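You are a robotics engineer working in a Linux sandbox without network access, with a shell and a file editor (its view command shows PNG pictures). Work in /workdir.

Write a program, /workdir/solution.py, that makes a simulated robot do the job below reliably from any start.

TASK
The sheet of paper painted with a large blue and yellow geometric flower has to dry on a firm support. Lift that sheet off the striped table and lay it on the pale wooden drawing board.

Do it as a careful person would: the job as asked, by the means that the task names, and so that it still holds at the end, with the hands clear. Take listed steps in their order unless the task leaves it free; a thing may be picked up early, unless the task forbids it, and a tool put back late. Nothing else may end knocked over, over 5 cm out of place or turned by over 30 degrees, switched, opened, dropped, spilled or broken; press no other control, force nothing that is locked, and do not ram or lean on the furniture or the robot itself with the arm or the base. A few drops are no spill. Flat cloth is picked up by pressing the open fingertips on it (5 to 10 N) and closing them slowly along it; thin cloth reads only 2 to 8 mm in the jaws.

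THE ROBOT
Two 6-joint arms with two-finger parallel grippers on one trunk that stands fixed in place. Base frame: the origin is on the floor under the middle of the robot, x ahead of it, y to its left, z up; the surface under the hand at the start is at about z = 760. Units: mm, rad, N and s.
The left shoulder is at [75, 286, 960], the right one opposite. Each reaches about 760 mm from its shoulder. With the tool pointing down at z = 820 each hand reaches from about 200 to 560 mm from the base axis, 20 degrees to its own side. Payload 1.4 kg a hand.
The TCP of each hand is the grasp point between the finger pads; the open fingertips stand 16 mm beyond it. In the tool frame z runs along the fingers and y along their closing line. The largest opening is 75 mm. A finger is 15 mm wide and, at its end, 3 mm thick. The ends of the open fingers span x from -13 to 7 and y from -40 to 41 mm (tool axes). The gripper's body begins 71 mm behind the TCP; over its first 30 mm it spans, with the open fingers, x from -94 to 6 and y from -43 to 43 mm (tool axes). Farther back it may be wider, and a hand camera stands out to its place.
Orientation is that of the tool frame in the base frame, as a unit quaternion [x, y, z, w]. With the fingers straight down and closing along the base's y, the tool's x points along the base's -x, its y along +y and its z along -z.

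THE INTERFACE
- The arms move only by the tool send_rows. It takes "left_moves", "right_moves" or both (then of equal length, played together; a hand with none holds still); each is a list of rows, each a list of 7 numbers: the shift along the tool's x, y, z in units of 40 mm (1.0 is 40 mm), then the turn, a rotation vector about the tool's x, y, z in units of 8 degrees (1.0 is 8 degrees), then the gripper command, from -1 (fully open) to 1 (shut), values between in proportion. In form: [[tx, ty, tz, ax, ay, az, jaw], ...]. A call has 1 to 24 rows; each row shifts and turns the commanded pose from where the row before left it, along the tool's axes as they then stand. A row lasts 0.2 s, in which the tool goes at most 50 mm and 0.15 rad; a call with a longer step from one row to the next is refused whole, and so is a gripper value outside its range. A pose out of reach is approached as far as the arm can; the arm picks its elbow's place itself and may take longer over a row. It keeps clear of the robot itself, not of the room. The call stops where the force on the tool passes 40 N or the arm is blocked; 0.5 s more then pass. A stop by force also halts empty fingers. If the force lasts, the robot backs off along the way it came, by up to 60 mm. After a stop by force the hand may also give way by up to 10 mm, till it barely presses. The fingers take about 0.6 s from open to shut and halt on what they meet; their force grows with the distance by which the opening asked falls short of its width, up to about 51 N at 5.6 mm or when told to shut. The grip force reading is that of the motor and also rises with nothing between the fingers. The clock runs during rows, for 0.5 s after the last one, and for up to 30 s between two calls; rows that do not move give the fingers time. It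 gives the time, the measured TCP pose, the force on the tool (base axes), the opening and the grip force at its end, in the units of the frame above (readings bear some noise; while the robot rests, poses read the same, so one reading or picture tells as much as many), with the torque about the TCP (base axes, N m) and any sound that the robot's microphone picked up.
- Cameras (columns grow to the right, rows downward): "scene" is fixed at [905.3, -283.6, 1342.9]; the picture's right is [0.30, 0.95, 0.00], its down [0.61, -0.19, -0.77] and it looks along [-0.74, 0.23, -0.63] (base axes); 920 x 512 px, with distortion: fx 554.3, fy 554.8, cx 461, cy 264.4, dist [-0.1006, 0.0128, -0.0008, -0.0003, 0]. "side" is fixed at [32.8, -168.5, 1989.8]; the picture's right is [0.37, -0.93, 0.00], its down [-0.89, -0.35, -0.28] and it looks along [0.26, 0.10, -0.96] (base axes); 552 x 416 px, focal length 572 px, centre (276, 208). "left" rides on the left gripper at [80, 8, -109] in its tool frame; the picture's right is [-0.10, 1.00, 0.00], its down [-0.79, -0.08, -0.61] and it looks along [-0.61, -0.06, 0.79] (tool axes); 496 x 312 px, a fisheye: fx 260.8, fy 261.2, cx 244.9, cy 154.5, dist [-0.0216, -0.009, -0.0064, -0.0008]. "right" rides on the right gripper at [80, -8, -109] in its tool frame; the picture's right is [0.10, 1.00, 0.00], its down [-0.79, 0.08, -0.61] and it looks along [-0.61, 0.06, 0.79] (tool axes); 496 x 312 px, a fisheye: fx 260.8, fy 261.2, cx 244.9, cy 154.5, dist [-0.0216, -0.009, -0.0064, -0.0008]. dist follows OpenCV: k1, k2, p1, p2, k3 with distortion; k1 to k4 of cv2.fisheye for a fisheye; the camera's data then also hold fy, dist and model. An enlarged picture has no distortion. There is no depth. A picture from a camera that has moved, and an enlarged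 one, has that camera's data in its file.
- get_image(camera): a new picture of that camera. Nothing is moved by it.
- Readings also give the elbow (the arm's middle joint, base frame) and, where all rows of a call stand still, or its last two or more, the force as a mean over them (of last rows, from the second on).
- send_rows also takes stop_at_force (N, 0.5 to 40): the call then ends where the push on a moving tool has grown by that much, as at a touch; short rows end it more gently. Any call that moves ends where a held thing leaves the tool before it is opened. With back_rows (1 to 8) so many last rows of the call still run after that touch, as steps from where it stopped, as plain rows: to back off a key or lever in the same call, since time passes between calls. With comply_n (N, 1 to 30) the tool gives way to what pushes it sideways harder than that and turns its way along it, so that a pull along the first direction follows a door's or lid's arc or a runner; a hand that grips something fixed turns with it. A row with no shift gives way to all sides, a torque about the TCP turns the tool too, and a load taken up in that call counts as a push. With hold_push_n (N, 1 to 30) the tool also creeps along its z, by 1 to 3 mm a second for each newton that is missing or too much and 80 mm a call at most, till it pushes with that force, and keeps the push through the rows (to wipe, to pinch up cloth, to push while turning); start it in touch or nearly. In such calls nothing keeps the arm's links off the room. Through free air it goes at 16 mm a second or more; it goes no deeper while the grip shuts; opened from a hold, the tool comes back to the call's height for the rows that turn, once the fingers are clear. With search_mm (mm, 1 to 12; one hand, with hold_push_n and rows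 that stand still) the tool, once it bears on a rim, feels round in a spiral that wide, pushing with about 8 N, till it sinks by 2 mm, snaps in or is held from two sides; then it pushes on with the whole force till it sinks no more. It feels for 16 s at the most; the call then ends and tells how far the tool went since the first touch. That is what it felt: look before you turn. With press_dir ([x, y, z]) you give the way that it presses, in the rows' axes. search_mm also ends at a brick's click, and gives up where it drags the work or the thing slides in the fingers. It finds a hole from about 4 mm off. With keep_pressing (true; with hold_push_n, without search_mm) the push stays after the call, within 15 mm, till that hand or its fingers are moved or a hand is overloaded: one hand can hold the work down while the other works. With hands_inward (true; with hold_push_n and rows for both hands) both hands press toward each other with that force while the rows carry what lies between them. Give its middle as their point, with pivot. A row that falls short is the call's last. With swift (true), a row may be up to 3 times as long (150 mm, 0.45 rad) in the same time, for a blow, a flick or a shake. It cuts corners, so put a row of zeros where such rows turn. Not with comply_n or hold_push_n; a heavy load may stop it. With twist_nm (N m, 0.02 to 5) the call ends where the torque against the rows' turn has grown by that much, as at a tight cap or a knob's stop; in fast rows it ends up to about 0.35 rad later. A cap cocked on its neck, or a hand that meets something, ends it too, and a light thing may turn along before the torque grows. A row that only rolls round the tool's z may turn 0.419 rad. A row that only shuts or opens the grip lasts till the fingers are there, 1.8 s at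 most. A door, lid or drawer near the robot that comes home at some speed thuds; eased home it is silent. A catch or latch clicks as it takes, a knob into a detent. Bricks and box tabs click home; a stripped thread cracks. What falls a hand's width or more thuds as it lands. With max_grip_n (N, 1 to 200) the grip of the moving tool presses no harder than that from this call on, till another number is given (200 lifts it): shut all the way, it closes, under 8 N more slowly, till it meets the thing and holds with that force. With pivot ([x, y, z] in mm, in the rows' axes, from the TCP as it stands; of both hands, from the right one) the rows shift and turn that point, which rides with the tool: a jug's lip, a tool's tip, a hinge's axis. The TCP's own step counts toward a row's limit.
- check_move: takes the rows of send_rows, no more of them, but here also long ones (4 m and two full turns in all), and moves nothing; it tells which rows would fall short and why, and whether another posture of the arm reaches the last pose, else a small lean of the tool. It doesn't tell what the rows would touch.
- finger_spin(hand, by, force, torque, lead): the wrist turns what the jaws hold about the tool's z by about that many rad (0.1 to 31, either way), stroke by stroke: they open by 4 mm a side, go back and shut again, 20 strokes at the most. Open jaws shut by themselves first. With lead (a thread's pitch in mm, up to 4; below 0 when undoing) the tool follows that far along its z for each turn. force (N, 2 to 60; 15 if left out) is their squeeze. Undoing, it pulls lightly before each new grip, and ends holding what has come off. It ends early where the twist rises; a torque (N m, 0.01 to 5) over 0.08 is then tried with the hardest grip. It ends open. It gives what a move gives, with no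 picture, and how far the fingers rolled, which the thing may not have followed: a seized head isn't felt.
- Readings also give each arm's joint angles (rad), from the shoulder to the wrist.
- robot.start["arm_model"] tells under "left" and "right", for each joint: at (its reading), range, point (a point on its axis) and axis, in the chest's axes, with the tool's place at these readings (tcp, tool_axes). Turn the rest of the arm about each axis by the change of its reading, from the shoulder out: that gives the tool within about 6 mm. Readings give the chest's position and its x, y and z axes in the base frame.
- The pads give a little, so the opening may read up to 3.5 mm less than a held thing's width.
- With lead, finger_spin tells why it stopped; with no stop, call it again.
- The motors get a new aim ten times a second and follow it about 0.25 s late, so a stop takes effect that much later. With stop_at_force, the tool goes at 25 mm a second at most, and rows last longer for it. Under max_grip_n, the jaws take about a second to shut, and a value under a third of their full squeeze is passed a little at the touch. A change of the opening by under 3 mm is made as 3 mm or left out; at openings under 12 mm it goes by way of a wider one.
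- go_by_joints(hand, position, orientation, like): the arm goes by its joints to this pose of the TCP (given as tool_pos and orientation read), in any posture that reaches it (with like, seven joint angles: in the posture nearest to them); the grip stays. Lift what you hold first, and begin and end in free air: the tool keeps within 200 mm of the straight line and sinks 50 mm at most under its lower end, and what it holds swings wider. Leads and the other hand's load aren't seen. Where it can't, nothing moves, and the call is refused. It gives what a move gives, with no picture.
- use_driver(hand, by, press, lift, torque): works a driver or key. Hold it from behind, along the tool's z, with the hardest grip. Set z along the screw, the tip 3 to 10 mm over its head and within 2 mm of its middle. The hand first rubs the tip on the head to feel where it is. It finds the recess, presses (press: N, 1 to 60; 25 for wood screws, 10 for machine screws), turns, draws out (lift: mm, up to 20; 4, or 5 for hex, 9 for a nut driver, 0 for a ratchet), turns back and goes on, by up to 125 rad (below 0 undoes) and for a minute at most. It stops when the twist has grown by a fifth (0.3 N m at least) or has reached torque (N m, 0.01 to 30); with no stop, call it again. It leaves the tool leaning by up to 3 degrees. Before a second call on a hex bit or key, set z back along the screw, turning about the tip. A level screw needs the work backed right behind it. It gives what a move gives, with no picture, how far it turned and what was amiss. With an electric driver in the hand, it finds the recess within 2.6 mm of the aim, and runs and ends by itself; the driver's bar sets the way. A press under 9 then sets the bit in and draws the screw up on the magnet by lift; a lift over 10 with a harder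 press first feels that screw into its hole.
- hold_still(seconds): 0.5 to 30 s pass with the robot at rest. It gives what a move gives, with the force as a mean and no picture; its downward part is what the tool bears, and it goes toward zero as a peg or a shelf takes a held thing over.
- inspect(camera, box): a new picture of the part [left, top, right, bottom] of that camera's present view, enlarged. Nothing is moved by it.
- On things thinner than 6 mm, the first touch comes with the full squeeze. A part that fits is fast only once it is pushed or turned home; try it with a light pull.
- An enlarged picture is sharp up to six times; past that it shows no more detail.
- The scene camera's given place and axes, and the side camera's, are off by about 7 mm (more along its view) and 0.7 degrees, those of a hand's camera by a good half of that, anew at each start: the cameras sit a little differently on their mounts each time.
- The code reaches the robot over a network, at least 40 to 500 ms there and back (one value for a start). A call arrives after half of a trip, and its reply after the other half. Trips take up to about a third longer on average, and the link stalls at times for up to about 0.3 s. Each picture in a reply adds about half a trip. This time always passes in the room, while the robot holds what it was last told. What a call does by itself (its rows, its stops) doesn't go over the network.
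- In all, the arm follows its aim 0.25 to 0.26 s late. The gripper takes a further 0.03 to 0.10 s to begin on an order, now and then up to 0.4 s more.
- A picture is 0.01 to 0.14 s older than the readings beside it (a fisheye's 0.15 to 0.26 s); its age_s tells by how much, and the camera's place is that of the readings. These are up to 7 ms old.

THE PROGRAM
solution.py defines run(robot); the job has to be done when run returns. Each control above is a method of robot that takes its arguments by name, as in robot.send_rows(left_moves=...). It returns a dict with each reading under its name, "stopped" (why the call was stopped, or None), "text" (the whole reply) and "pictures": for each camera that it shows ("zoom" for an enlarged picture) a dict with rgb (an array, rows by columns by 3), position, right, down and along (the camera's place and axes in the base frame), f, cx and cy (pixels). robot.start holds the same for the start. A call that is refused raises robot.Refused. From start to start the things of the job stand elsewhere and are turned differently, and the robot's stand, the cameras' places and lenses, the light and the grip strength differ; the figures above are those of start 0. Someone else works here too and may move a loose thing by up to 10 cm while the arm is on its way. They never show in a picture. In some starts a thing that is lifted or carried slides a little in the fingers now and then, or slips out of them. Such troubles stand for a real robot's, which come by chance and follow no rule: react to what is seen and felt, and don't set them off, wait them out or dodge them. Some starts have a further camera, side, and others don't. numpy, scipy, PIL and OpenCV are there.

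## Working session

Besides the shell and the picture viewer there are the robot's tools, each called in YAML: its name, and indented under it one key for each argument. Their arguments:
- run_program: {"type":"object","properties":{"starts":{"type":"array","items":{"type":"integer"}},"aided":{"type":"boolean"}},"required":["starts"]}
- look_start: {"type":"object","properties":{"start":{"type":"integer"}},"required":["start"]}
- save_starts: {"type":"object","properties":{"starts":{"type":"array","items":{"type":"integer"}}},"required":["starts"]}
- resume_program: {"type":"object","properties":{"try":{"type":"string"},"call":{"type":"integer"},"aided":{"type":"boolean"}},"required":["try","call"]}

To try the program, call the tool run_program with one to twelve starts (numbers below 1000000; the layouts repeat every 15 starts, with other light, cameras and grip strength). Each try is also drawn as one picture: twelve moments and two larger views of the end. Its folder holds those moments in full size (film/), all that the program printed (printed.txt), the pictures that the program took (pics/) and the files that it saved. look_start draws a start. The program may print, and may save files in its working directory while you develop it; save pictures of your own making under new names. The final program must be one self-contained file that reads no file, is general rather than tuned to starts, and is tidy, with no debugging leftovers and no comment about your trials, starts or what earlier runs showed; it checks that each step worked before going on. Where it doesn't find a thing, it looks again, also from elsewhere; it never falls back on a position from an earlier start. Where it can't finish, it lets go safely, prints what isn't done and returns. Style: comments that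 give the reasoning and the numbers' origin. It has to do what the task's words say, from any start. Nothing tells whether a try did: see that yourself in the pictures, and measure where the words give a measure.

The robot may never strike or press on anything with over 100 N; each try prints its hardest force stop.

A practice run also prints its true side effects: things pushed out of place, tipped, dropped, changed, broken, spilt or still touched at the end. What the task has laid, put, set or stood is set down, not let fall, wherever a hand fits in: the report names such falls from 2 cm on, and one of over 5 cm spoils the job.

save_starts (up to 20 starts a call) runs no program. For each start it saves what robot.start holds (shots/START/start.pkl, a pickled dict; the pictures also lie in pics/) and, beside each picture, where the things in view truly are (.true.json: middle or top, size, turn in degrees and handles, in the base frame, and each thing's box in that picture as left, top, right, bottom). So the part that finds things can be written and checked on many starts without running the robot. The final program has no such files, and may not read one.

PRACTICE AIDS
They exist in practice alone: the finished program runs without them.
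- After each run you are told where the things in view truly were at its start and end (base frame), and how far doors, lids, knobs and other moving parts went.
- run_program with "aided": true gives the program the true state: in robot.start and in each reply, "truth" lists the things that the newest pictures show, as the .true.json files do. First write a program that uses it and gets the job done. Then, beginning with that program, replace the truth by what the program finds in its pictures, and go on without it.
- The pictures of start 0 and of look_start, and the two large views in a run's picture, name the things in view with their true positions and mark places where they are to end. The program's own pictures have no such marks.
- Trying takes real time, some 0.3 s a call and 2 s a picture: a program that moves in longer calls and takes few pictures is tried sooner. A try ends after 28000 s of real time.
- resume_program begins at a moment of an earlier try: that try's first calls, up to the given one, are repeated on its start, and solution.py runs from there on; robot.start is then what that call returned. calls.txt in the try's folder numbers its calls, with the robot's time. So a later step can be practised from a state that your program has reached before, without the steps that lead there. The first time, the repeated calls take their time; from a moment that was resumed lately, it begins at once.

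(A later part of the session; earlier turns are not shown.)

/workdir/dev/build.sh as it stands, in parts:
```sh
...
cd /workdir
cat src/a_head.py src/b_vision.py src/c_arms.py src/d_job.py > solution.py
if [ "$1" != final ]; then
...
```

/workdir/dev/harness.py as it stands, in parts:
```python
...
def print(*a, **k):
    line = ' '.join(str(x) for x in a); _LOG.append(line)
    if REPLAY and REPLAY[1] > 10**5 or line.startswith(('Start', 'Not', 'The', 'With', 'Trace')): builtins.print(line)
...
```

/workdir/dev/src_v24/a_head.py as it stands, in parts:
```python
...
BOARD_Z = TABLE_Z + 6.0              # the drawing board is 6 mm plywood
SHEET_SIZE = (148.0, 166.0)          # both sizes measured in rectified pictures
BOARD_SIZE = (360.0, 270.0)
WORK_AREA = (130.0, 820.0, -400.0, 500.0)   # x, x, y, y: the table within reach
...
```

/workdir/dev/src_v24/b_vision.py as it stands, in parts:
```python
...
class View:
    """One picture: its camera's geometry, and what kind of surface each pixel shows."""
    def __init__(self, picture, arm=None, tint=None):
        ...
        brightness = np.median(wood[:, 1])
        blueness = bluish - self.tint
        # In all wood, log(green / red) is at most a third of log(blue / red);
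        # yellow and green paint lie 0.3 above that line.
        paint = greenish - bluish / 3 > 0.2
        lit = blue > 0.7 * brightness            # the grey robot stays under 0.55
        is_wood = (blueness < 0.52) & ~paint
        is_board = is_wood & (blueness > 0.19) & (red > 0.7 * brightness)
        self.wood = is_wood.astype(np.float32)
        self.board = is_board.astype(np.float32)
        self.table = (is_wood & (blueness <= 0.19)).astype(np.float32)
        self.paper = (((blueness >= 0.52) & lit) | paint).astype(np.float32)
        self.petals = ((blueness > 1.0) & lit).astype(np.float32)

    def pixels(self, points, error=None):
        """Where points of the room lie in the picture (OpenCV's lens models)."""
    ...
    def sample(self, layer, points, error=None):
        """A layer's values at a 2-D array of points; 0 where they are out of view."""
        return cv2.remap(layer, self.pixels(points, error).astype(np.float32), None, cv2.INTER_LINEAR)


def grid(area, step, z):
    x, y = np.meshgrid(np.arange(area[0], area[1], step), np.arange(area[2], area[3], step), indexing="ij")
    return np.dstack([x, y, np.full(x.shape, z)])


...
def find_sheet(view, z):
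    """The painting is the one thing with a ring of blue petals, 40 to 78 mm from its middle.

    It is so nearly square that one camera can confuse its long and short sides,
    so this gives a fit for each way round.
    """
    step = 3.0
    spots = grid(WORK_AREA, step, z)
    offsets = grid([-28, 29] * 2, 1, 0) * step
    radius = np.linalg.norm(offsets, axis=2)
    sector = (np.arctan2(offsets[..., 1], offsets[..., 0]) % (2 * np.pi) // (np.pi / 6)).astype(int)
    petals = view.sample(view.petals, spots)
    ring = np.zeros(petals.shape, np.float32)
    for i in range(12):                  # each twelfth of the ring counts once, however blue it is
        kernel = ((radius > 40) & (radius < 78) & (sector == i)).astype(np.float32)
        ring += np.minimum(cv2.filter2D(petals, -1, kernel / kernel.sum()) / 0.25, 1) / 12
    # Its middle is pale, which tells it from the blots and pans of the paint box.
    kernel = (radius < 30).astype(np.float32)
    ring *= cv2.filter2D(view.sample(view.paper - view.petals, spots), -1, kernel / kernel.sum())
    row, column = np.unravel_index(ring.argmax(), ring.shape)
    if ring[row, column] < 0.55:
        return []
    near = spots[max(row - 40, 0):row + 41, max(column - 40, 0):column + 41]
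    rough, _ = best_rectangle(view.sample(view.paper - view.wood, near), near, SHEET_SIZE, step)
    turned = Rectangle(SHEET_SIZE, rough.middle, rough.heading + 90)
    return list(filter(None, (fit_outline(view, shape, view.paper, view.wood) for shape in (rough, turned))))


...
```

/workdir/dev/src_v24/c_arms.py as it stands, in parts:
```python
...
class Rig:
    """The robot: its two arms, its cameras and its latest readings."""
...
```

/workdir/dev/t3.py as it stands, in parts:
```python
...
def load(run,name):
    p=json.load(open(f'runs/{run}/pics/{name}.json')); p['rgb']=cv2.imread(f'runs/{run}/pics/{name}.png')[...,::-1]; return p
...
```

```bash
cd /workdir; cat dev/harness.py dev/faults2.py dev/faults.py dev/t10.py dev/lg.sh dev/replay.py; ls runs/028_start529 runs/028_start529/pics | head -80; ls shots/500 shots/500/pics
```

```text
# ---- development harness
import pickle, traceback
np.set_printoptions(suppress=True, precision=1, linewidth=200)
class Recorder:
    def __init__(s, robot, replay=None, upto=0):
        s.robot, s.log, s.replay, s.upto = robot, [], replay, upto
        s.start = replay[0][2] if replay else robot.start
        s.Refused = getattr(robot, 'Refused', RuntimeError)
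        s.log.append(('start', {}, dict(s.start)))
    def __getattr__(s, name):
        def call(**k):
            n = len(s.log)
            if s.replay and n <= s.upto:
                if n >= len(s.replay): raise SystemExit('end of record')
                assert s.replay[n][0] == name, (n, name, s.replay[n][0])
                r = s.replay[n][2]
                if name == 'send_rows':
                    for key in k:
                        old = s.replay[n][1].get(key)
                        if key.endswith('moves') and (old is None or np.shape(old) != np.shape(k[key]) or np.abs(np.array(old) - k[key]).max() > 1e-3): print('   (replayed call differs)')
                    k = s.replay[n][1]
            else:
                r = getattr(s.robot, name)(**k)
            s.log.append((name, k, dict(r)))
            out = '[%d] %.1f %s' % (n, r.get('clock', 0), name if name != 'send_rows' else '')
            if name == 'send_rows':
                for side in ('right', 'left'):
                    if side + '_moves' in k: out += ' %s %s F%s w %.1f/%.0f' % (side[0].upper(), np.array(r[side + '_tool_pos']), np.array(r[side + '_ft_force']), r[side + '_grip_width'], r[side + '_gripper_force'])
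                out += ' ' + str(r['stopped'] or '') + ''.join(' %s: %s' % (a, v) for a, v in r.items() if 'reach' in a or 'sound' in a)
            else:
                out += ' ' + str(k.get('camera', ''))
                for t in r.get('truth') or []:
                    if t['name'] == 'flower painting': out += ' TRUE %s %s top %d open %s' % (np.array(t['centre']).astype(int), ' '.join(str(np.array(c).astype(int)) for c in t['own_corners']), t['top_z'], t['lies_open'])
            print(out)
            return r
        return call
_run = run
import builtins
_LOG = []
def print(*a, **k):
    line = ' '.join(str(x) for x in a); _LOG.append(line)
    if REPLAY and REPLAY[1] > 10**5 or line.startswith(('Start', 'Not', 'The', 'With', 'Trace')): builtins.print(line)
def _spy(cls, name, show):
    f = getattr(cls, name)
    def g(self, *a, **k):
        r = f(self, *a, **k); show(self, r, *a); return r
    setattr(cls, name, g)
_spy(Job, 'corner_offset', lambda j, r, *a: print('corner', r))
_spy(Job, 'locate_sheet', lambda j, r, *a: print('sheet', *['%s %s %.0f;' % (c, f.middle[:2].round(), wrap(f.heading, 180)) for c, (v, f) in j.sightings.items()]))
_spy(Job, 'take_stock', lambda j, r, *a: print('Stock', r and r.middle.round(), j.board and j.board.middle.round(), r and j.board.margin(r.corners()).min().round()))
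def _pre(cls, name, show):
    f = getattr(cls, name)
    def g(self, *a, **k):
        show(self, *a); return f(self, *a, **k)
    setattr(cls, name, g)
_pre(Job, 'slide', lambda j, spot, shift: print('The slide', spot, shift))
_pre(Job, 'pick_up', lambda j, sh, h, pull, ax: print('The pick: heading %.0f pull %d lean %.0f' % (h, pull, np.degrees(np.arccos(-ax[2, 2])))))
_spy(Arm, 'correct', lambda j, r, *a: print('correct', j.side, j.shift, np.degrees(rotvec(j.tilt))))
def run(robot):
    replay = pickle.load(open(REPLAY[0], 'rb')) if REPLAY else None
    rec = Recorder(robot, replay, REPLAY[1] if REPLAY else 0)
    try: _run(rec)
    except Exception: print(traceback.format_exc())
    finally:
        if robot is not None: pickle.dump(rec.log, open('rec.pkl', 'wb')); open('log.txt', 'w').write('\n'.join(_LOG) + '\n')

# ---- development only: as if there were no side camera
_init = Rig.__init__
def _init2(self, robot):
    _init(self, robot); del self.first_views['side']
Rig.__init__ = _init2

# ---- injected faults (development only), chosen by the layout
_run2 = run
def run(robot):
    x = round(next(t for t in robot.start['truth'] if t['name'] == 'drawing board')['centre'][0])
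    kind = {338: 'lift', 291: 'board', 375: 'off', 337: 'half'}.get(x)
    print('The fault:', kind, x)
    done = []
    carry, set_down = Job.carry, Job.set_down
    def drop(j):
        done.append(1); j.rig.move(j.taker.grip(12), seconds=1.0); j.rig.move(j.taker.grip(0), seconds=1.0)
    def carry2(j):
        if not done and kind == 'lift': drop(j)
        if not done and kind == 'half':
            j.rig.move(j.taker.goal((j.taker.tip() + j.board.middle - level(100) * 66 + UP * 160) / 2, j.taker.posture(75, RAMP, SKEW)), seconds=1.5); drop(j)
        spot = carry(j)
        if not done and kind == 'board': drop(j); j.check_grip()
        if not done and kind == 'off': done.append(1); spot = spot + [20, -120, 0]
        return spot
    Job.carry = carry2
    _run2(robot)
import sys,pickle,glob,json
exec(''.join(open('src/'+f).read() for f in ('a_head.py','b_vision.py','c_arms.py','d_job.py'))); np.set_printoptions(suppress=True,precision=0,linewidth=200)
def job(s):
    class R: start=pickle.load(open('shots/%d/start.pkl'%s,'rb'))
    T={}
    for f in glob.glob('shots/%d/pics/*.true.json'%s):
        d=json.load(open(f)); d=d if isinstance(d,list) else next(v for v in d.values() if isinstance(v,list))
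        for t in d: T[t['name']]=t
    j=Job(R); v=j.rig.first_views; out=[]
    nb=[c[:2] for c,w in v.items() if find_board(w)]
    if not j.locate_board(v): return '%d NO BOARD'%s
    sheet=j.locate_sheet(v)
    if sheet is None: return '%d NO SHEET'%s
    j.slide=lambda spot,shift: out.append('SLIDE %s'%shift[:2])
    j.pick_up=lambda sh,h,pull,ax: out.append('h%.0f p%d l%.0f'%(h,pull,np.degrees(np.arccos(-ax[2,2]))))
    j.carry=lambda:0; j.set_down=lambda a:0
    j.improve(sheet,0)
    return '%d B%.0f %s S%.0f a%.0f %s %s'%(s,np.linalg.norm((j.board.middle-T['drawing board']['centre'])[:2]),'/'.join(nb),np.linalg.norm((sheet.middle-T['flower painting']['centre'])[:2]),wrap(sheet.heading,180),'/'.join(c[:2] for c in j.sightings),out[0])
from multiprocessing import Pool
r=Pool(4).map(job,range(int(sys.argv[1]),int(sys.argv[2])))
for i in range(0,len(r),2): print(r[i].ljust(58),r[i+1])
#!/bin/bash
# lg.sh run first last
sed -n "$2,$3p" runs/$1/log.txt | sed -E 's/TRUE (\[[^]]*\]) \[[^]]*\] (\[[^]]*\]) \[[^]]*\] (\[[^]]*\])/\1 C1 \2/; s/ open 0.0//; s/ top [0-9]+//; s/ 0.0 (inspect right|get_image)//; s/array//g; s/  +/ /g; s/\[ /[/g' | grep -vE '^\[[0-9]+\] (left|side|right) ' | cut -c1-${4:-170}
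import sys
src=''.join(open('/workdir/src/'+f).read() for f in ('a_head.py','b_vision.py','c_arms.py','d_job.py'))+open('/workdir/dev/harness.py').read()
exec(src); REPLAY=('/workdir/runs/%s/rec.pkl'%sys.argv[1],10**6); run(None)
runs/028_start529:
calls.txt
film
film.png
log.txt
pics
printed.txt
rec.pkl
solution.py

runs/028_start529/pics:
000_left.json
000_left.png
000_right.json
000_right.png
000_scene.json
000_scene.png
000_side.json
000_side.png
013_scene.json
013_scene.png
014_right.json
014_right.png
015_left.json
015_left.png
032_scene.json
032_scene.png
033_right.json
033_right.png
034_left.json
034_left.png
036_scene.json
036_scene.png
037_right.json
037_right.png
038_left.json
038_left.png
040_scene.json
040_scene.png
041_right.json
041_right.png
042_left.json
042_left.png
044_scene.json
044_scene.png
045_right.json
045_right.png
046_left.json
046_left.png
059_scene.json
059_scene.png
060_right.json
060_right.png
061_left.json
061_left.png
063_scene.json
063_scene.png
064_right.json
064_right.png
065_left.json
065_left.png
067_scene.json
067_scene.png
068_right.json
068_right.png
069_left.json
069_left.png
071_scene.json
071_scene.png
072_right.json
072_right.png
073_left.json
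073_left.png
086_scene.json
086_scene.png
087_right.json
087_right.png
088_left.json
088_left.png
090_scene.json
shots/500:
pics
start.pkl

shots/500/pics:
000_left.json
000_left.png
000_left.true.json
000_right.json
000_right.png
000_right.true.json
000_scene.json
000_scene.png
000_scene.true.json
000_side.json
000_side.png
000_side.true.json
```

```bash
cd /workdir; cat dev/mont.py; python3 - <<'E'
from PIL import Image
ims=[Image.open('runs/028_start529/pics/'+n+'.png').convert('RGB') for n in ('013_scene','014_right','015_left','000_right','000_left')]
W=Image.new('RGB',(1416,936))
W.paste(ims[0],(0,0)); W.paste(ims[1],(920,0)); W.paste(ims[2],(920,312)); W.paste(ims[3],(0,560)); W.paste(ims[4],(500,560))
W.save('dev/m.jpg',quality=88)
E
grep -E '^(sheet|Stock|The|Start|Not)' runs/028_start529/log.txt | head -30
```

```text
import sys,glob,cv2,numpy as np,os
def mont(files,out,cols=3,w=660):
    ims=[]
    for f in files:
        im=cv2.imread(f); h=int(w*0.63)
        s=min(w/im.shape[1],h/im.shape[0]); im=cv2.resize(im,None,fx=s,fy=s,interpolation=cv2.INTER_CUBIC if s>1 else cv2.INTER_AREA)
        o=np.zeros((h,w,3),np.uint8); o[:im.shape[0],:im.shape[1]]=im[:h,:w]
        cv2.putText(o,os.path.basename(f)[:-4],(5,18),0,.6,(0,255,0),2); ims.append(o)
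    while len(ims)%cols: ims.append(np.zeros_like(ims[0]))
    cv2.imwrite(out,np.vstack([np.hstack(ims[i:i+cols]) for i in range(0,len(ims),cols)]),[1,88])
if __name__=='__main__':
    run=sys.argv[1]; cols=int(sys.argv[2]) if len(sys.argv)>2 else 3; w=int(sys.argv[3]) if len(sys.argv)>3 else 560
    pat=sys.argv[4] if len(sys.argv)>4 else '*'
    fs=[f for f in sorted(glob.glob(f'{run}/pics/{pat}.png')) if not os.path.basename(f).startswith('000')]
    mont(fs,'dev/m.jpg',cols,w)
sheet right [633. -50.] 1;
Stock [633. -50. 761.] [381. 216. 766.] -195.0
The slide [633.1 -50.  760. ] [ 0. 15.  0.]
sheet right [ 624. -332.] 90;
Stock [ 624. -332.  761.] [379. 212. 766.] -437.0
The slide [ 623.5 -332.   760. ] [-90.  75.   0.]
sheet
sheet
sheet
sheet right [ 467. -313.] -10;
Stock [ 467. -313.  761.] [379. 214. 766.] -440.0
The slide [ 466.5 -313.3  760. ] [-15.   0.   0.]
sheet
sheet
sheet
sheet right [ 467. -316.] -8;
Stock [ 467. -316.  761.] [380. 213. 766.] -442.0
The slide [ 467.2 -316.3  760. ] [ 0. 15.  0.]
sheet
sheet
sheet
sheet right [ 466. -314.] -9;
Stock [ 466. -314.  761.] [379. 214. 766.] -441.0
The slide [ 466.1 -314.   760. ] [-15.   0.   0.]
sheet
sheet
sheet
sheet right [ 467. -311.] -9;
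Stock [ 467. -311.  761.] [380. 213. 766.] -438.0
The slide [ 467.5 -311.3  760. ] [-15.   0.   0.]
```

View /workdir/dev/m.jpg

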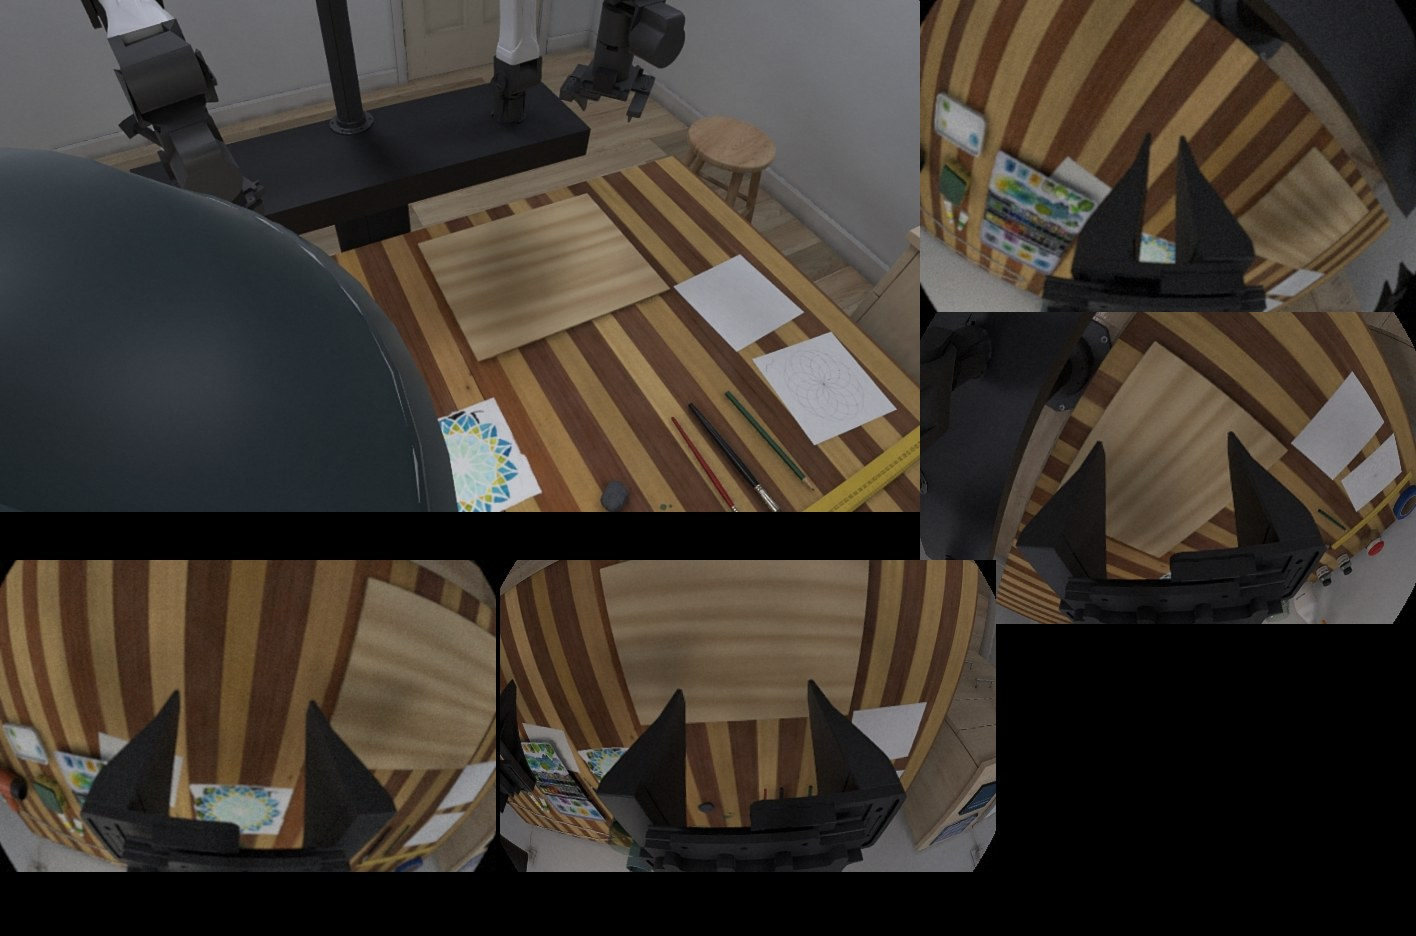

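```bash
cd /workdir; cat > dev/t11.py <<'E'
import sys,pickle,glob,json
exec(''.join(open('src/'+f).read() for f in ('a_head.py','b_vision.py','c_arms.py','d_job.py'))); np.set_printoptions(suppress=True,precision=2,linewidth=200)
def ringmap(view,z):
    step = 3.0
    spots = grid(WORK_AREA, step, z)
    offsets = grid([-28, 29] * 2, 1, 0) * step
    radius = np.linalg.norm(offsets, axis=2)
    sector = (np.arctan2(offsets[..., 1], offsets[..., 0]) % (2 * np.pi) // (np.pi / 6)).astype(int)
    petals = view.sample(view.petals, spots)
    ring = np.zeros(petals.shape, np.float32)
    for i in range(12):
        kernel = ((radius > 40) & (radius < 78) & (sector == i)).astype(np.float32)
        ring += np.minimum(cv2.filter2D(petals, -1, kernel / kernel.sum()) / 0.25, 1) / 12
    kernel = (radius < 30).astype(np.float32)
    mid= cv2.filter2D(view.sample(view.paper - view.petals, spots), -1, kernel / kernel.sum())
    return spots,ring,mid
def one(view,true,tag):
    out=[]
    spots,ring,mid=ringmap(view,761)
    sc=ring*mid; d=np.linalg.norm(spots[...,:2]-true[:2],axis=2)
    for kind,m in (('T',d<70),('F',d>130)):
        s=np.where(m,sc,-1); i=np.unravel_index(s.argmax(),s.shape)
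        patch=view.sample(view.rgb,spots[i]+grid([-100,100]*2,2.0,0))
        out.append((kind,tag,float(s[i]),float(ring[i]),float(mid[i]),patch,spots[i]))
    return out
def shot(s):
    class R: start=pickle.load(open('shots/%d/start.pkl'%s,'rb'))
    T={}
    for f in glob.glob('shots/%d/pics/*.true.json'%s):
        d=json.load(open(f)); d=d if isinstance(d,list) else next(v for v in d.values() if isinstance(v,list))
        for t in d: T[t['name']]=t
    rig=Rig(R); out=[]
    for c,v in rig.first_views.items(): out+=one(v,np.array(T['flower painting']['centre']),'%d %s'%(s,c))
    return out
def runf(f):
    L=pickle.load(open(f,'rb'))
    class R: start=L[0][2]
    rig=Rig(R); out=[]; true=None
    for n,(name,k,r) in enumerate(L):
        for t in r.get('truth') or []:
            if t['name']=='flower painting': true=np.array(t['centre'])
        if name=='send_rows': rig.state=r
        if name=='get_image' and true is not None and true[2]<775:
            c=k['camera']; v=View(r['pictures'][c],rig.arms.get(c),rig.first_views[c].tint)
            out+=one(v,true,'%s:%d %s'%(f.split('/')[1].replace('_start','s'),n,c))
        if n>130: break
    return out
from multiprocessing import Pool
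cv2.setNumThreads(1)
with Pool(4) as p:
    A=sum(p.map(shot,list(range(20))+list(range(500,540))),[])+sum(p.map(runf,sorted(glob.glob('runs/02[2-9]*/rec.pkl'))),[])
pickle.dump(A,open('dev/rings.pkl','wb'))
for kind in 'TF':
    for c in ('scene','side','right','left'):
        s=np.array([a[2] for a in A if a[0]==kind and a[1].endswith(c)])
        print(kind,c,len(s),np.histogram(s,[-1,.3,.4,.5,.55,.6,.65,.7,.75,.8,.9,1.01])[0])
E
time python3 dev/t11.py
```

```text
T scene 172 [  5   2  20   0   1   0   0   1   2  20 121]
T side 130 [ 0  0  0  2  5  2  4  6 13 37 61]
T right 170 [20 20  5 14  7  9  6  9 12 34 34]
T left 172 [100   8   9   7   4   1   6   9   1   9  18]
F scene 172 [45 30 54 22 13  5  2  1  0  0  0]
F side 130 [54 21 21  7  5  4  5  8  5  0  0]
F right 170 [58 23 38 13 17  3  7  4  4  3  0]
F left 172 [121  11  30   6   0   4   0   0   0   0   0]
real	0m44.539s
user	1m16.315s
sys	0m3.629s
```

```bash
cd /workdir; cat > dev/t12.py <<'E'
import pickle,numpy as np,cv2
A=pickle.load(open('dev/rings.pkl','rb'))
F=sorted([a for a in A if a[0]=='F'],key=lambda a:-a[2])[:64:2]
T=[a for a in A if a[0]=='T' and a[2]>.5]; T=sorted(T,key=lambda a:a[2]); T=T[:96:4]+T[-300::40]
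ims=[]
for a in F+T[:32]:
    im=cv2.resize(np.clip(a[5]*1.2,0,255).astype(np.uint8)[::-1,::-1,::-1],(180,180)); cv2.putText(im,'%s %.2f'%(a[0],a[2]),(2,14),0,.5,(0,0,255),2); cv2.putText(im,a[1],(2,176),0,.45,(0,255,0),1); ims.append(im)
while len(ims)%8: ims.append(ims[0]*0)
cv2.imwrite('dev/m.jpg',np.vstack([np.hstack(ims[i:i+8]) for i in range(0,len(ims),8)]),[1,88])
E
python3 dev/t12.py
```

```text
(no output)
```

View /workdir/dev/m.jpg

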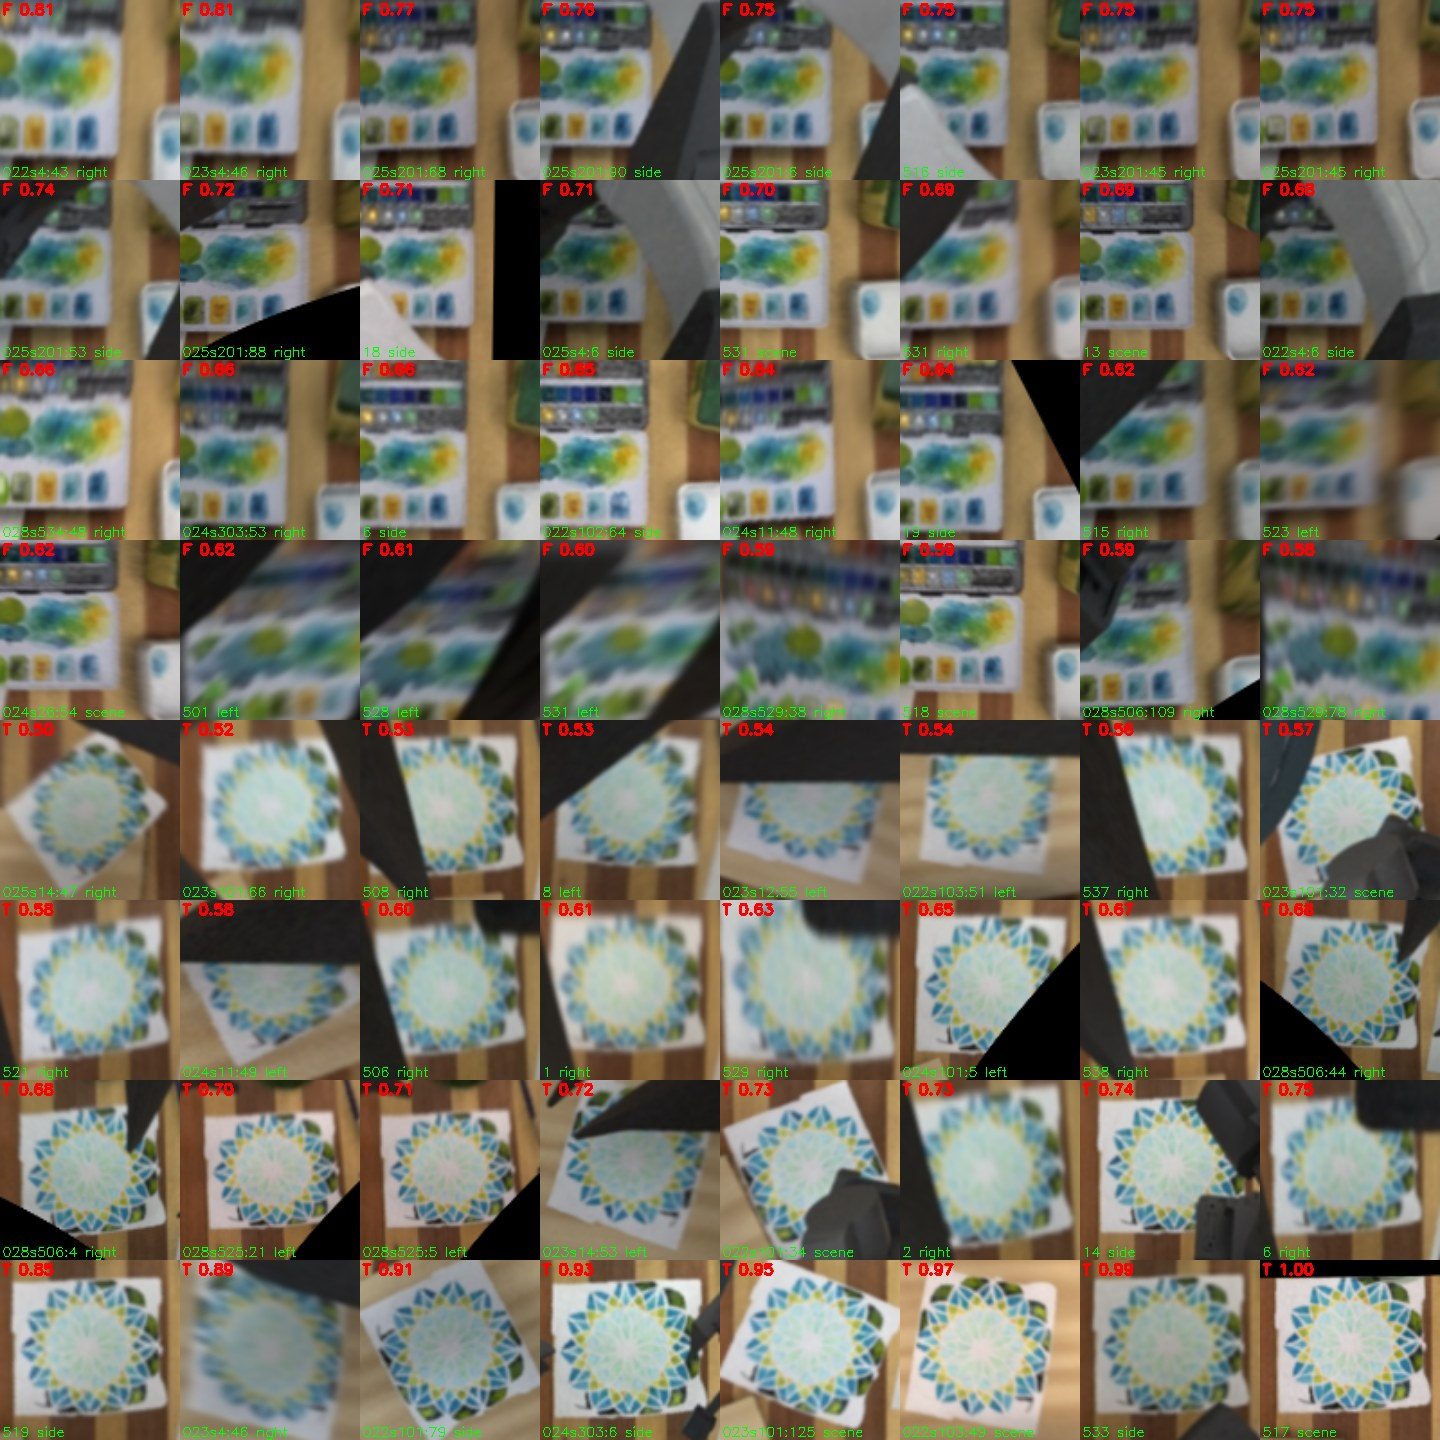

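```bash
cd /workdir; python3 - <<'E'
import re
s=open('src/b_vision.py').read()
s=s.replace("""        self.petals = ((blueness > 1.0) & lit).astype(np.float32)
""","""        self.petals = ((blueness > 1.0) & lit).astype(np.float32)
        self.pale = self.paper * ~paint * (blueness <= 1.1)
""")
open('src/b_vision.py','w').write(s)
s=open('dev/t11.py').read()
s=s.replace("mid= cv2.filter2D(view.sample(view.paper - view.petals, spots), -1, kernel / kernel.sum())","mid= np.clip(cv2.filter2D(view.sample(view.pale, spots), -1, kernel / kernel.sum())*2-1,0,1)")
open('dev/t11.py','w').write(s)
E
python3 dev/t11.py; python3 dev/t12.py
```

```text
T scene 172 [  7   0  20   0   1   0   0   1   2  20 121]
T side 130 [ 0  0  0  3  5  1  4  7 12 37 61]
T right 170 [20 20  5 14  7  9  6  9 12 34 34]
T left 172 [106   3   8   7   4   1   6   9   1   9  18]
F scene 172 [138  20  14   0   0   0   0   0   0   0   0]
F side 130 [103  17   9   0   1   0   0   0   0   0   0]
F right 170 [133  15  22   0   0   0   0   0   0   0   0]
F left 172 [148  16   5   3   0   0   0   0   0   0   0]
```

View /workdir/dev/m.jpg

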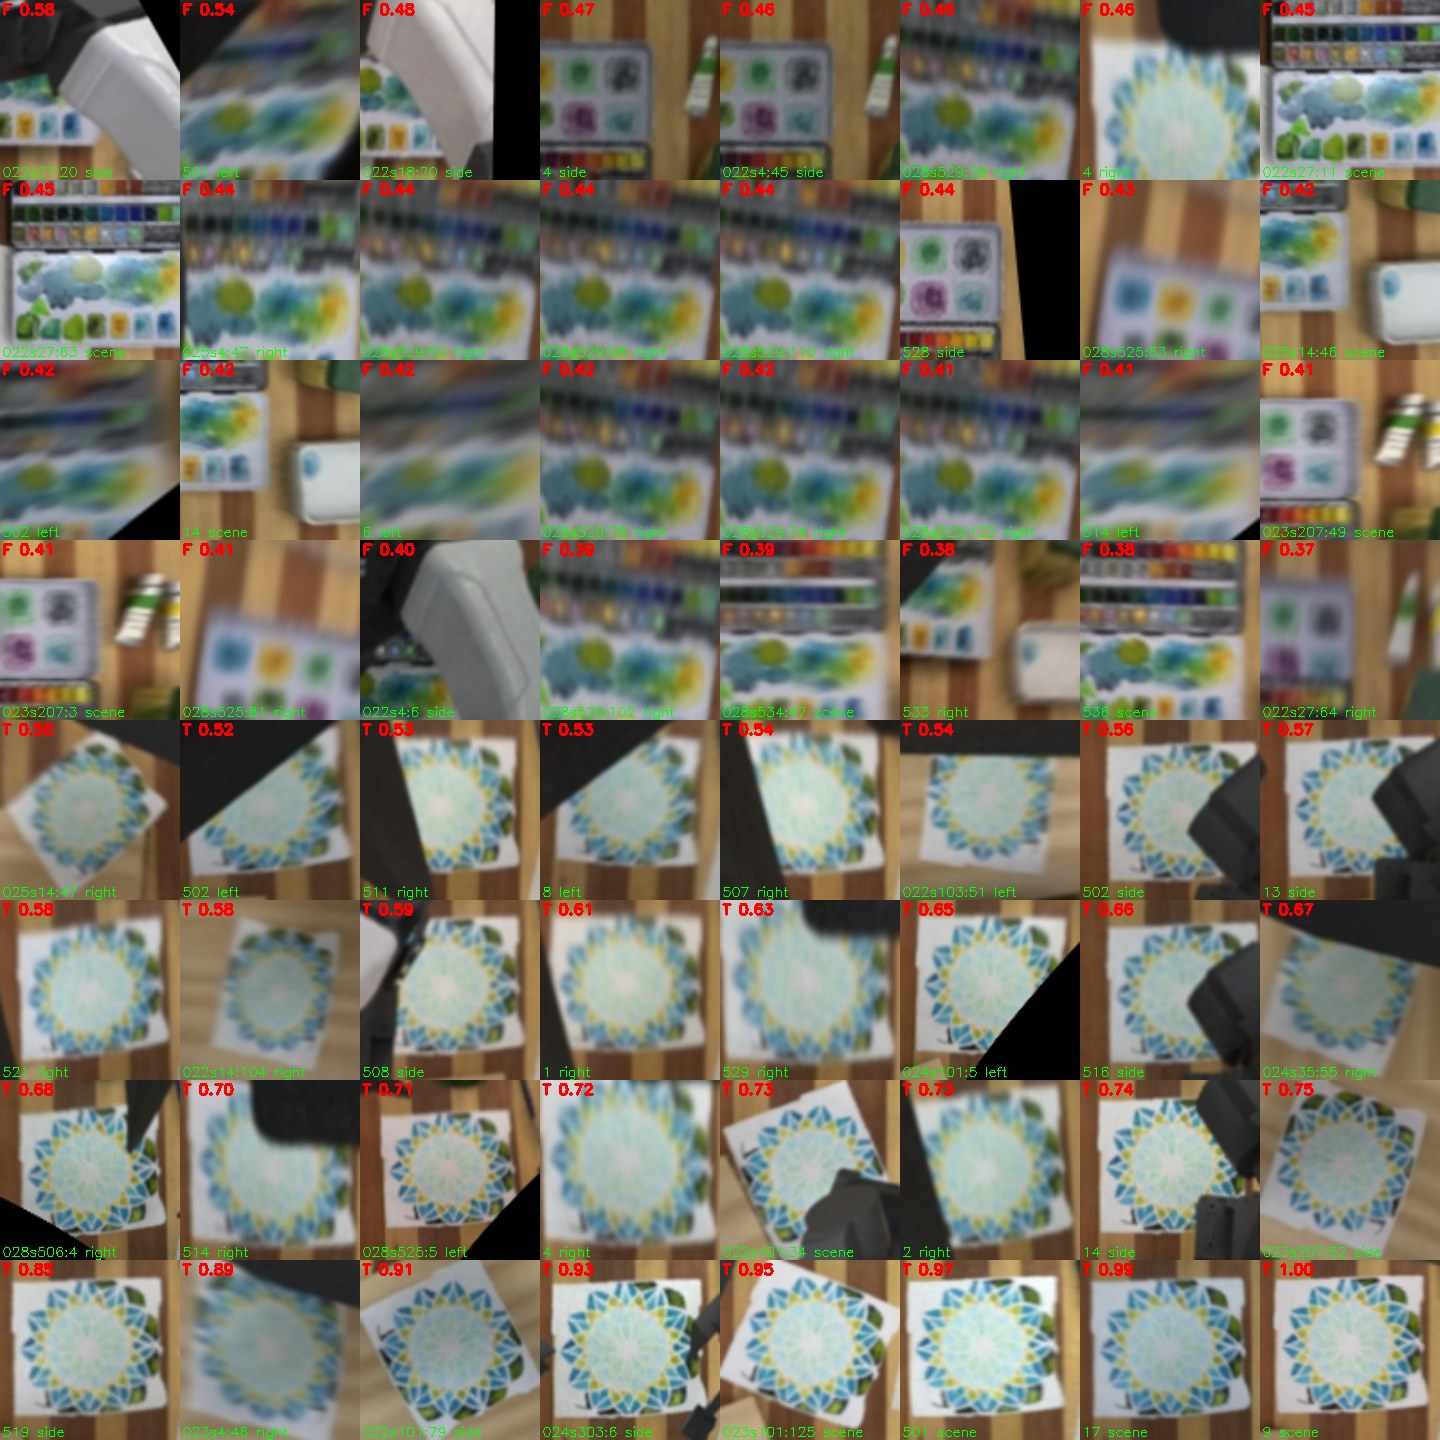

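```bash
cd /workdir; python3 - <<'E'
import pickle,numpy as np,cv2
A=pickle.load(open('dev/rings.pkl','rb'))
g=np.arange(-100,100,2.); R=np.hypot(*np.meshgrid(g,g))
def f(a):
    p=np.maximum(a[5],1); m=R<30; ring=(R>48)&(R<72)&(p[...,2]>3)
    L=np.log(p)
    return (L[...,2]-L[...,0])[m].std(), L[...,2][m].std(), L[...,0][m].std(), L[...,0][m].mean()-np.median(L[...,0][ring])
np.set_printoptions(precision=3,suppress=True,linewidth=200)
for k,th in (('T',.45),('F',.3)):
    X=np.array([f(a) for a in A if a[0]==k and a[2]>th]); print(k,len(X)); print(np.percentile(X,[0,1,5,25,50,75,95,99,100],axis=0).T)
for a in A:
    if a[0]=='F' and a[2]>.3 and f(a)[2]<.15: print(a[1],round(a[2],2),np.array(f(a)))
E
```

```text
T 482
[[0.019 0.02  0.023 0.026 0.029 0.033 0.048 0.051 0.066]
 [0.024 0.027 0.029 0.036 0.043 0.052 0.068 0.145 0.244]
 [0.036 0.041 0.044 0.051 0.057 0.063 0.082 0.137 0.24 ]
 [0.052 0.079 0.136 0.223 0.261 0.3   0.416 0.53  0.655]]
F 122
[[ 0.01   0.021  0.025  0.121  0.176  0.239  0.285  0.334  0.39 ]
 [ 0.045  0.049  0.109  0.22   0.244  0.294  0.449  1.013  1.014]
 [ 0.034  0.045  0.097  0.199  0.227  0.287  0.353  0.999  0.999]
 [-0.358 -0.357 -0.193  0.018  0.105  0.247  0.389  0.413  0.572]]
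4 right 0.46 [0.096 0.089 0.073 0.062]
11 left 0.33 [0.034 0.047 0.034 0.023]
14 right 0.31 [0.306 0.382 0.112 0.151]
18 side 0.35 [0.081 0.163 0.138 0.409]
516 side 0.37 [0.043 0.06  0.097 0.194]
022s18:20 side 0.48 [0.021 0.097 0.078 0.025]
022s27:20 side 0.58 [ 0.025  0.064  0.053 -0.001]
022s4:6 side 0.4 [ 0.01   0.045  0.042 -0.011]
023s207:3 scene 0.41 [ 0.238  0.254  0.116 -0.036]
023s207:49 scene 0.41 [ 0.239  0.254  0.116 -0.046]
025s201:39 scene 0.35 [0.097 0.12  0.11  0.277]
025s201:44 scene 0.34 [0.112 0.139 0.134 0.27 ]
028s525:15 right 0.38 [0.259 0.241 0.098 0.113]
028s525:33 right 0.44 [0.251 0.218 0.106 0.108]
028s525:63 right 0.43 [0.252 0.232 0.104 0.101]
028s525:81 right 0.41 [0.255 0.241 0.097 0.113]
```

```bash
cd /workdir; python3 - <<'E'
s=open('src/b_vision.py').read()
s=s.replace("""        self.pale = self.paper * ~paint * (blueness <= 1.1)
""","")
s=s.replace("""        self.wood = is_wood.astype(np.float32)
""","""        self.blueness = blueness.astype(np.float32)
        self.wood = is_wood.astype(np.float32)
""")
old=s[s.index("    # Its middle is pale, which tells"):s.index("    row, column = np.unravel_index(ring.argmax()")]
new='''    # Its middle is pale and even: blueness scatters by 0.03 there, by 0.1 or more among the paint box's blots.
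    kernel = (radius < 30).astype(np.float32)
    pale, mean, square = (cv2.filter2D(view.sample(layer, spots), -1, kernel / kernel.sum())
                          for layer in (view.paper - view.petals, view.blueness, view.blueness ** 2))
    ring *= pale * (square - mean ** 2 < 0.08 ** 2)
'''
s=s.replace(old,new).replace("if ring[row, column] < 0.55:","if ring[row, column] < 0.5:")
open('src/b_vision.py','w').write(s)
s=open('dev/t11.py').read()
s=s.replace("mid= np.clip(cv2.filter2D(view.sample(view.pale, spots), -1, kernel / kernel.sum())*2-1,0,1)","""pale, mean, square = (cv2.filter2D(view.sample(layer, spots), -1, kernel / kernel.sum()) for layer in (view.paper - view.petals, view.blueness, view.blueness ** 2))
    mid = pale * (square - mean ** 2 < 0.08 ** 2)""")
open('dev/t11.py','w').write(s)
E
python3 dev/t11.py; python3 - <<'E'
import pickle
A=pickle.load(open('/workdir/dev/rings.pkl','rb'))
print([(a[1],round(a[2],2)) for a in A if a[0]=='F' and a[2]>.35])
E
dev/lg.sh 028_start525 1 60 200
```

```text
T scene 172 [  5   2  20   0   1   0   0   1   2  20 121]
T side 130 [ 0  0  0  2  5  2  4  6 13 37 61]
T right 170 [20 20  5 14  7  9  6  9 12 34 34]
T left 172 [104   4   9   7   4   1   6   9   1   9  18]
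F scene 172 [161   5   6   0   0   0   0   0   0   0   0]
F side 130 [102  19   8   0   1   0   0   0   0   0   0]
F right 170 [151  16   2   1   0   0   0   0   0   0   0]
F left 172 [165   7   0   0   0   0   0   0   0   0   0]
[('1 left', 0.37), ('4 right', 0.43), ('4 side', 0.44), ('5 left', 0.38), ('7 side', 0.39), ('16 side', 0.41), ('17 left', 0.36), ('18 scene', 0.4), ('18 side', 0.36), ('513 scene', 0.35), ('516 side', 0.38), ('528 side', 0.43), ('529 side', 0.36), ('537 side', 0.39), ('022s18:11 scene', 0.4), ('022s18:17 scene', 0.41), ('022s18:20 side', 0.48), ('022s18:60 scene', 0.41), ('022s27:20 side', 0.58), ('022s27:64 right', 0.37), ('022s4:6 side', 0.43), ('022s4:43 right', 0.39), ('022s4:45 side', 0.41), ('023s207:3 scene', 0.41), ('023s207:49 scene', 0.41), ('023s4:46 right', 0.37), ('023s4:48 side', 0.4), ('025s201:47 side', 0.36), ('025s4:47 right', 0.42), ('025s4:49 side', 0.43), ('025s4:64 right', 0.38), ('025s4:66 side', 0.41), ('028s534:48 right', 0.51)]
sheet scene [584. -117.] 2;
Stock [584. -117. 761.] [272. -71. 766.] -260.0
The pick: heading 47 pull 8 lean 45
[1] 4.1 R [513.7 -207.2 835.9] F[-3.5 0.8 1.5] w 49.6/0 L [500.4 -45.8 905.9] F[-0.9 0.8 1. ] w 16.1/0 
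[2] [593 -120 761] C1 [525 -207 763]
[3] scene [593 -120 761] C1 [525 -207 763]
sheet right [614. -133.] -7; left [613. -109.] 4;
correct right [2.6 0.1 5.9] [-1.5 -0.2 5.5]
correct left [4.7 -4.3 26.3] [-0.7 -2.5 -4.9]
[6] 9.2 L [622.6 -97.9 774.6] F[-6.7 3.3 2.4] w 16.1/0 
Starting over: the left hand cannot reach [631. -110. 754.]
[7] 10.7 L [618. -96.5 772.1] F[5.1 -2.4 -1.5] w 16.1/0 
[8] 12.8 L [617.9 -95. 794.8] F[-14.2 6.5 1.7] w 16.1/0 
[9] 14.1 L [612.3 -91.8 844.7] F[7.9 -4.2 -1.2] w 16.1/0 
[10] 15.5 R [512.9 -207. 841.6] F[3. 1.1 -2.8] w 49.6/0 
[11] 17.6 R [499. -220.7 859.5] F[6.5 -0.6 -0.3] w 49.6/0 
[12] 18.9 R [498.6 -219.3 930.4] F[0.9 -0.4 -4.2] w 49.6/0 
[13] 22.9 R [284.3 -245.4 982.1] F[4.9 0.5 2.2] w 49.6/0 L [285.1 390. 976.2] F[1.8 -0.5 -1. ] w 16.1/0 
[14] scene [593 -120 761] C1 [525 -207 763]
sheet scene [583. -116.] 2;
Stock [583. -116. 761.] [264. -70. 766.] -268.0
The pick: heading 47 pull 8 lean 45
[17] 29.4 R [512.4 -206.2 835. ] F[-8.2 0.6 1.4] w 49.6/0 L [498.6 -49.9 911. ] F[-6.9 5.3 0.1] w 16.1/0 
[18] [593 -120 761] C1 [525 -207 763]
[19] scene [593 -120 761] C1 [525 -207 763]
sheet right [614. -134.] -6; left [611. -109.] 4;
correct right [1.8 0.4 6.9] [-1.7 -0.1 5.3]
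correct left [4.9 -4.4 27.1] [-0.4 -2.4 -4.7]
[22] 34.7 L [618.6 -96.2 758.5] F[10.3 -6.4 -4.4] w 16.1/0 
[23] 37.0 L [630.2 -107.3 761.5] F[4.8 -2.2 0.9] w 16.1/0 stopped in row 5 (left hand): the arm was blocked; the commanded pose is now the measured one
Starting over: stopped in row 5 (left hand): the arm was blocked; the commanded pose is now the measured one
[24] 38.5 L [631.8 -108.6 774.3] F[-1.7 0.2 -0.6] w 15.8/0 
Withdrawing again: the left hand cannot reach [639. -117. 803.]
[25] 40.0 L [626.1 -105.3 775.1] F[-8.6 5.6 0.3] w 16.1/0 
[26] 42.1 L [619.5 -101.3 775.6] F[0. 1.2 -3.2] w 16.1/0 
[27] 43.3 L [614. -97.8 828.7] F[3.2 -2.8 -1.9] w 16.1/0 
[28] 44.8 R [510.7 -206.2 839.9] F[-0.4 0.3 -2. ] w 49.6/0 
[29] 46.8 R [496.7 -220.6 857.1] F[10. 0.9 -1.3] w 49.6/0 
[30] 48.2 R [497. -221.7 927.4] F[8.8 -0.2 1.2] w 49.6/0 
[31] 52.2 R [285.1 -246.2 980.3] F[4.6 0. 0.8] w 49.6/0 L [290.1 394.7 984.5] F[3.1 0.7 1.6] w 16.1/0 
[32] scene [589 -118 761] C1 [521 -205 763]
sheet scene [581. -113.] 3;
Stock [581. -113. 761.] [264. -70. 766.] -266.0
The slide [580.8 -113.1 760. ] [0. 15. 0.]
[35] 59.2 R [585.3 -117.5 911.3] F[-4.8 -1.7 -0.8] w 15.5/0 
[36] 61.5 R [582.9 -113.1 803.8] F[3.8 -0.3 1.3] w 15.5/0 
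[37] 63.3 R [591.3 -111.6 787.7] F[-0.1 0.2 5.7] w 15.5/0 
[38] 65.4 R [590.7 -95.4 788. ] F[-1.2 -2.5 5.2] w 15.5/0 
[39] 67.0 R [591.8 -97.1 812.3] F[6.4 1.1 -3.7] w 15.5/0 
[40] 68.5 R [590.7 -97.8 817.2] F[-0.4 0.8 -2.9] w 15.5/0 
[41] 70.5 R [567.5 -112. 833.6] F[6.7 2.1 -0.2] w 15.5/0 
[42] 71.8 R [569.3 -112.2 902.9] F[-0.5 -1.1 -3.3] w 15.5/0 
```

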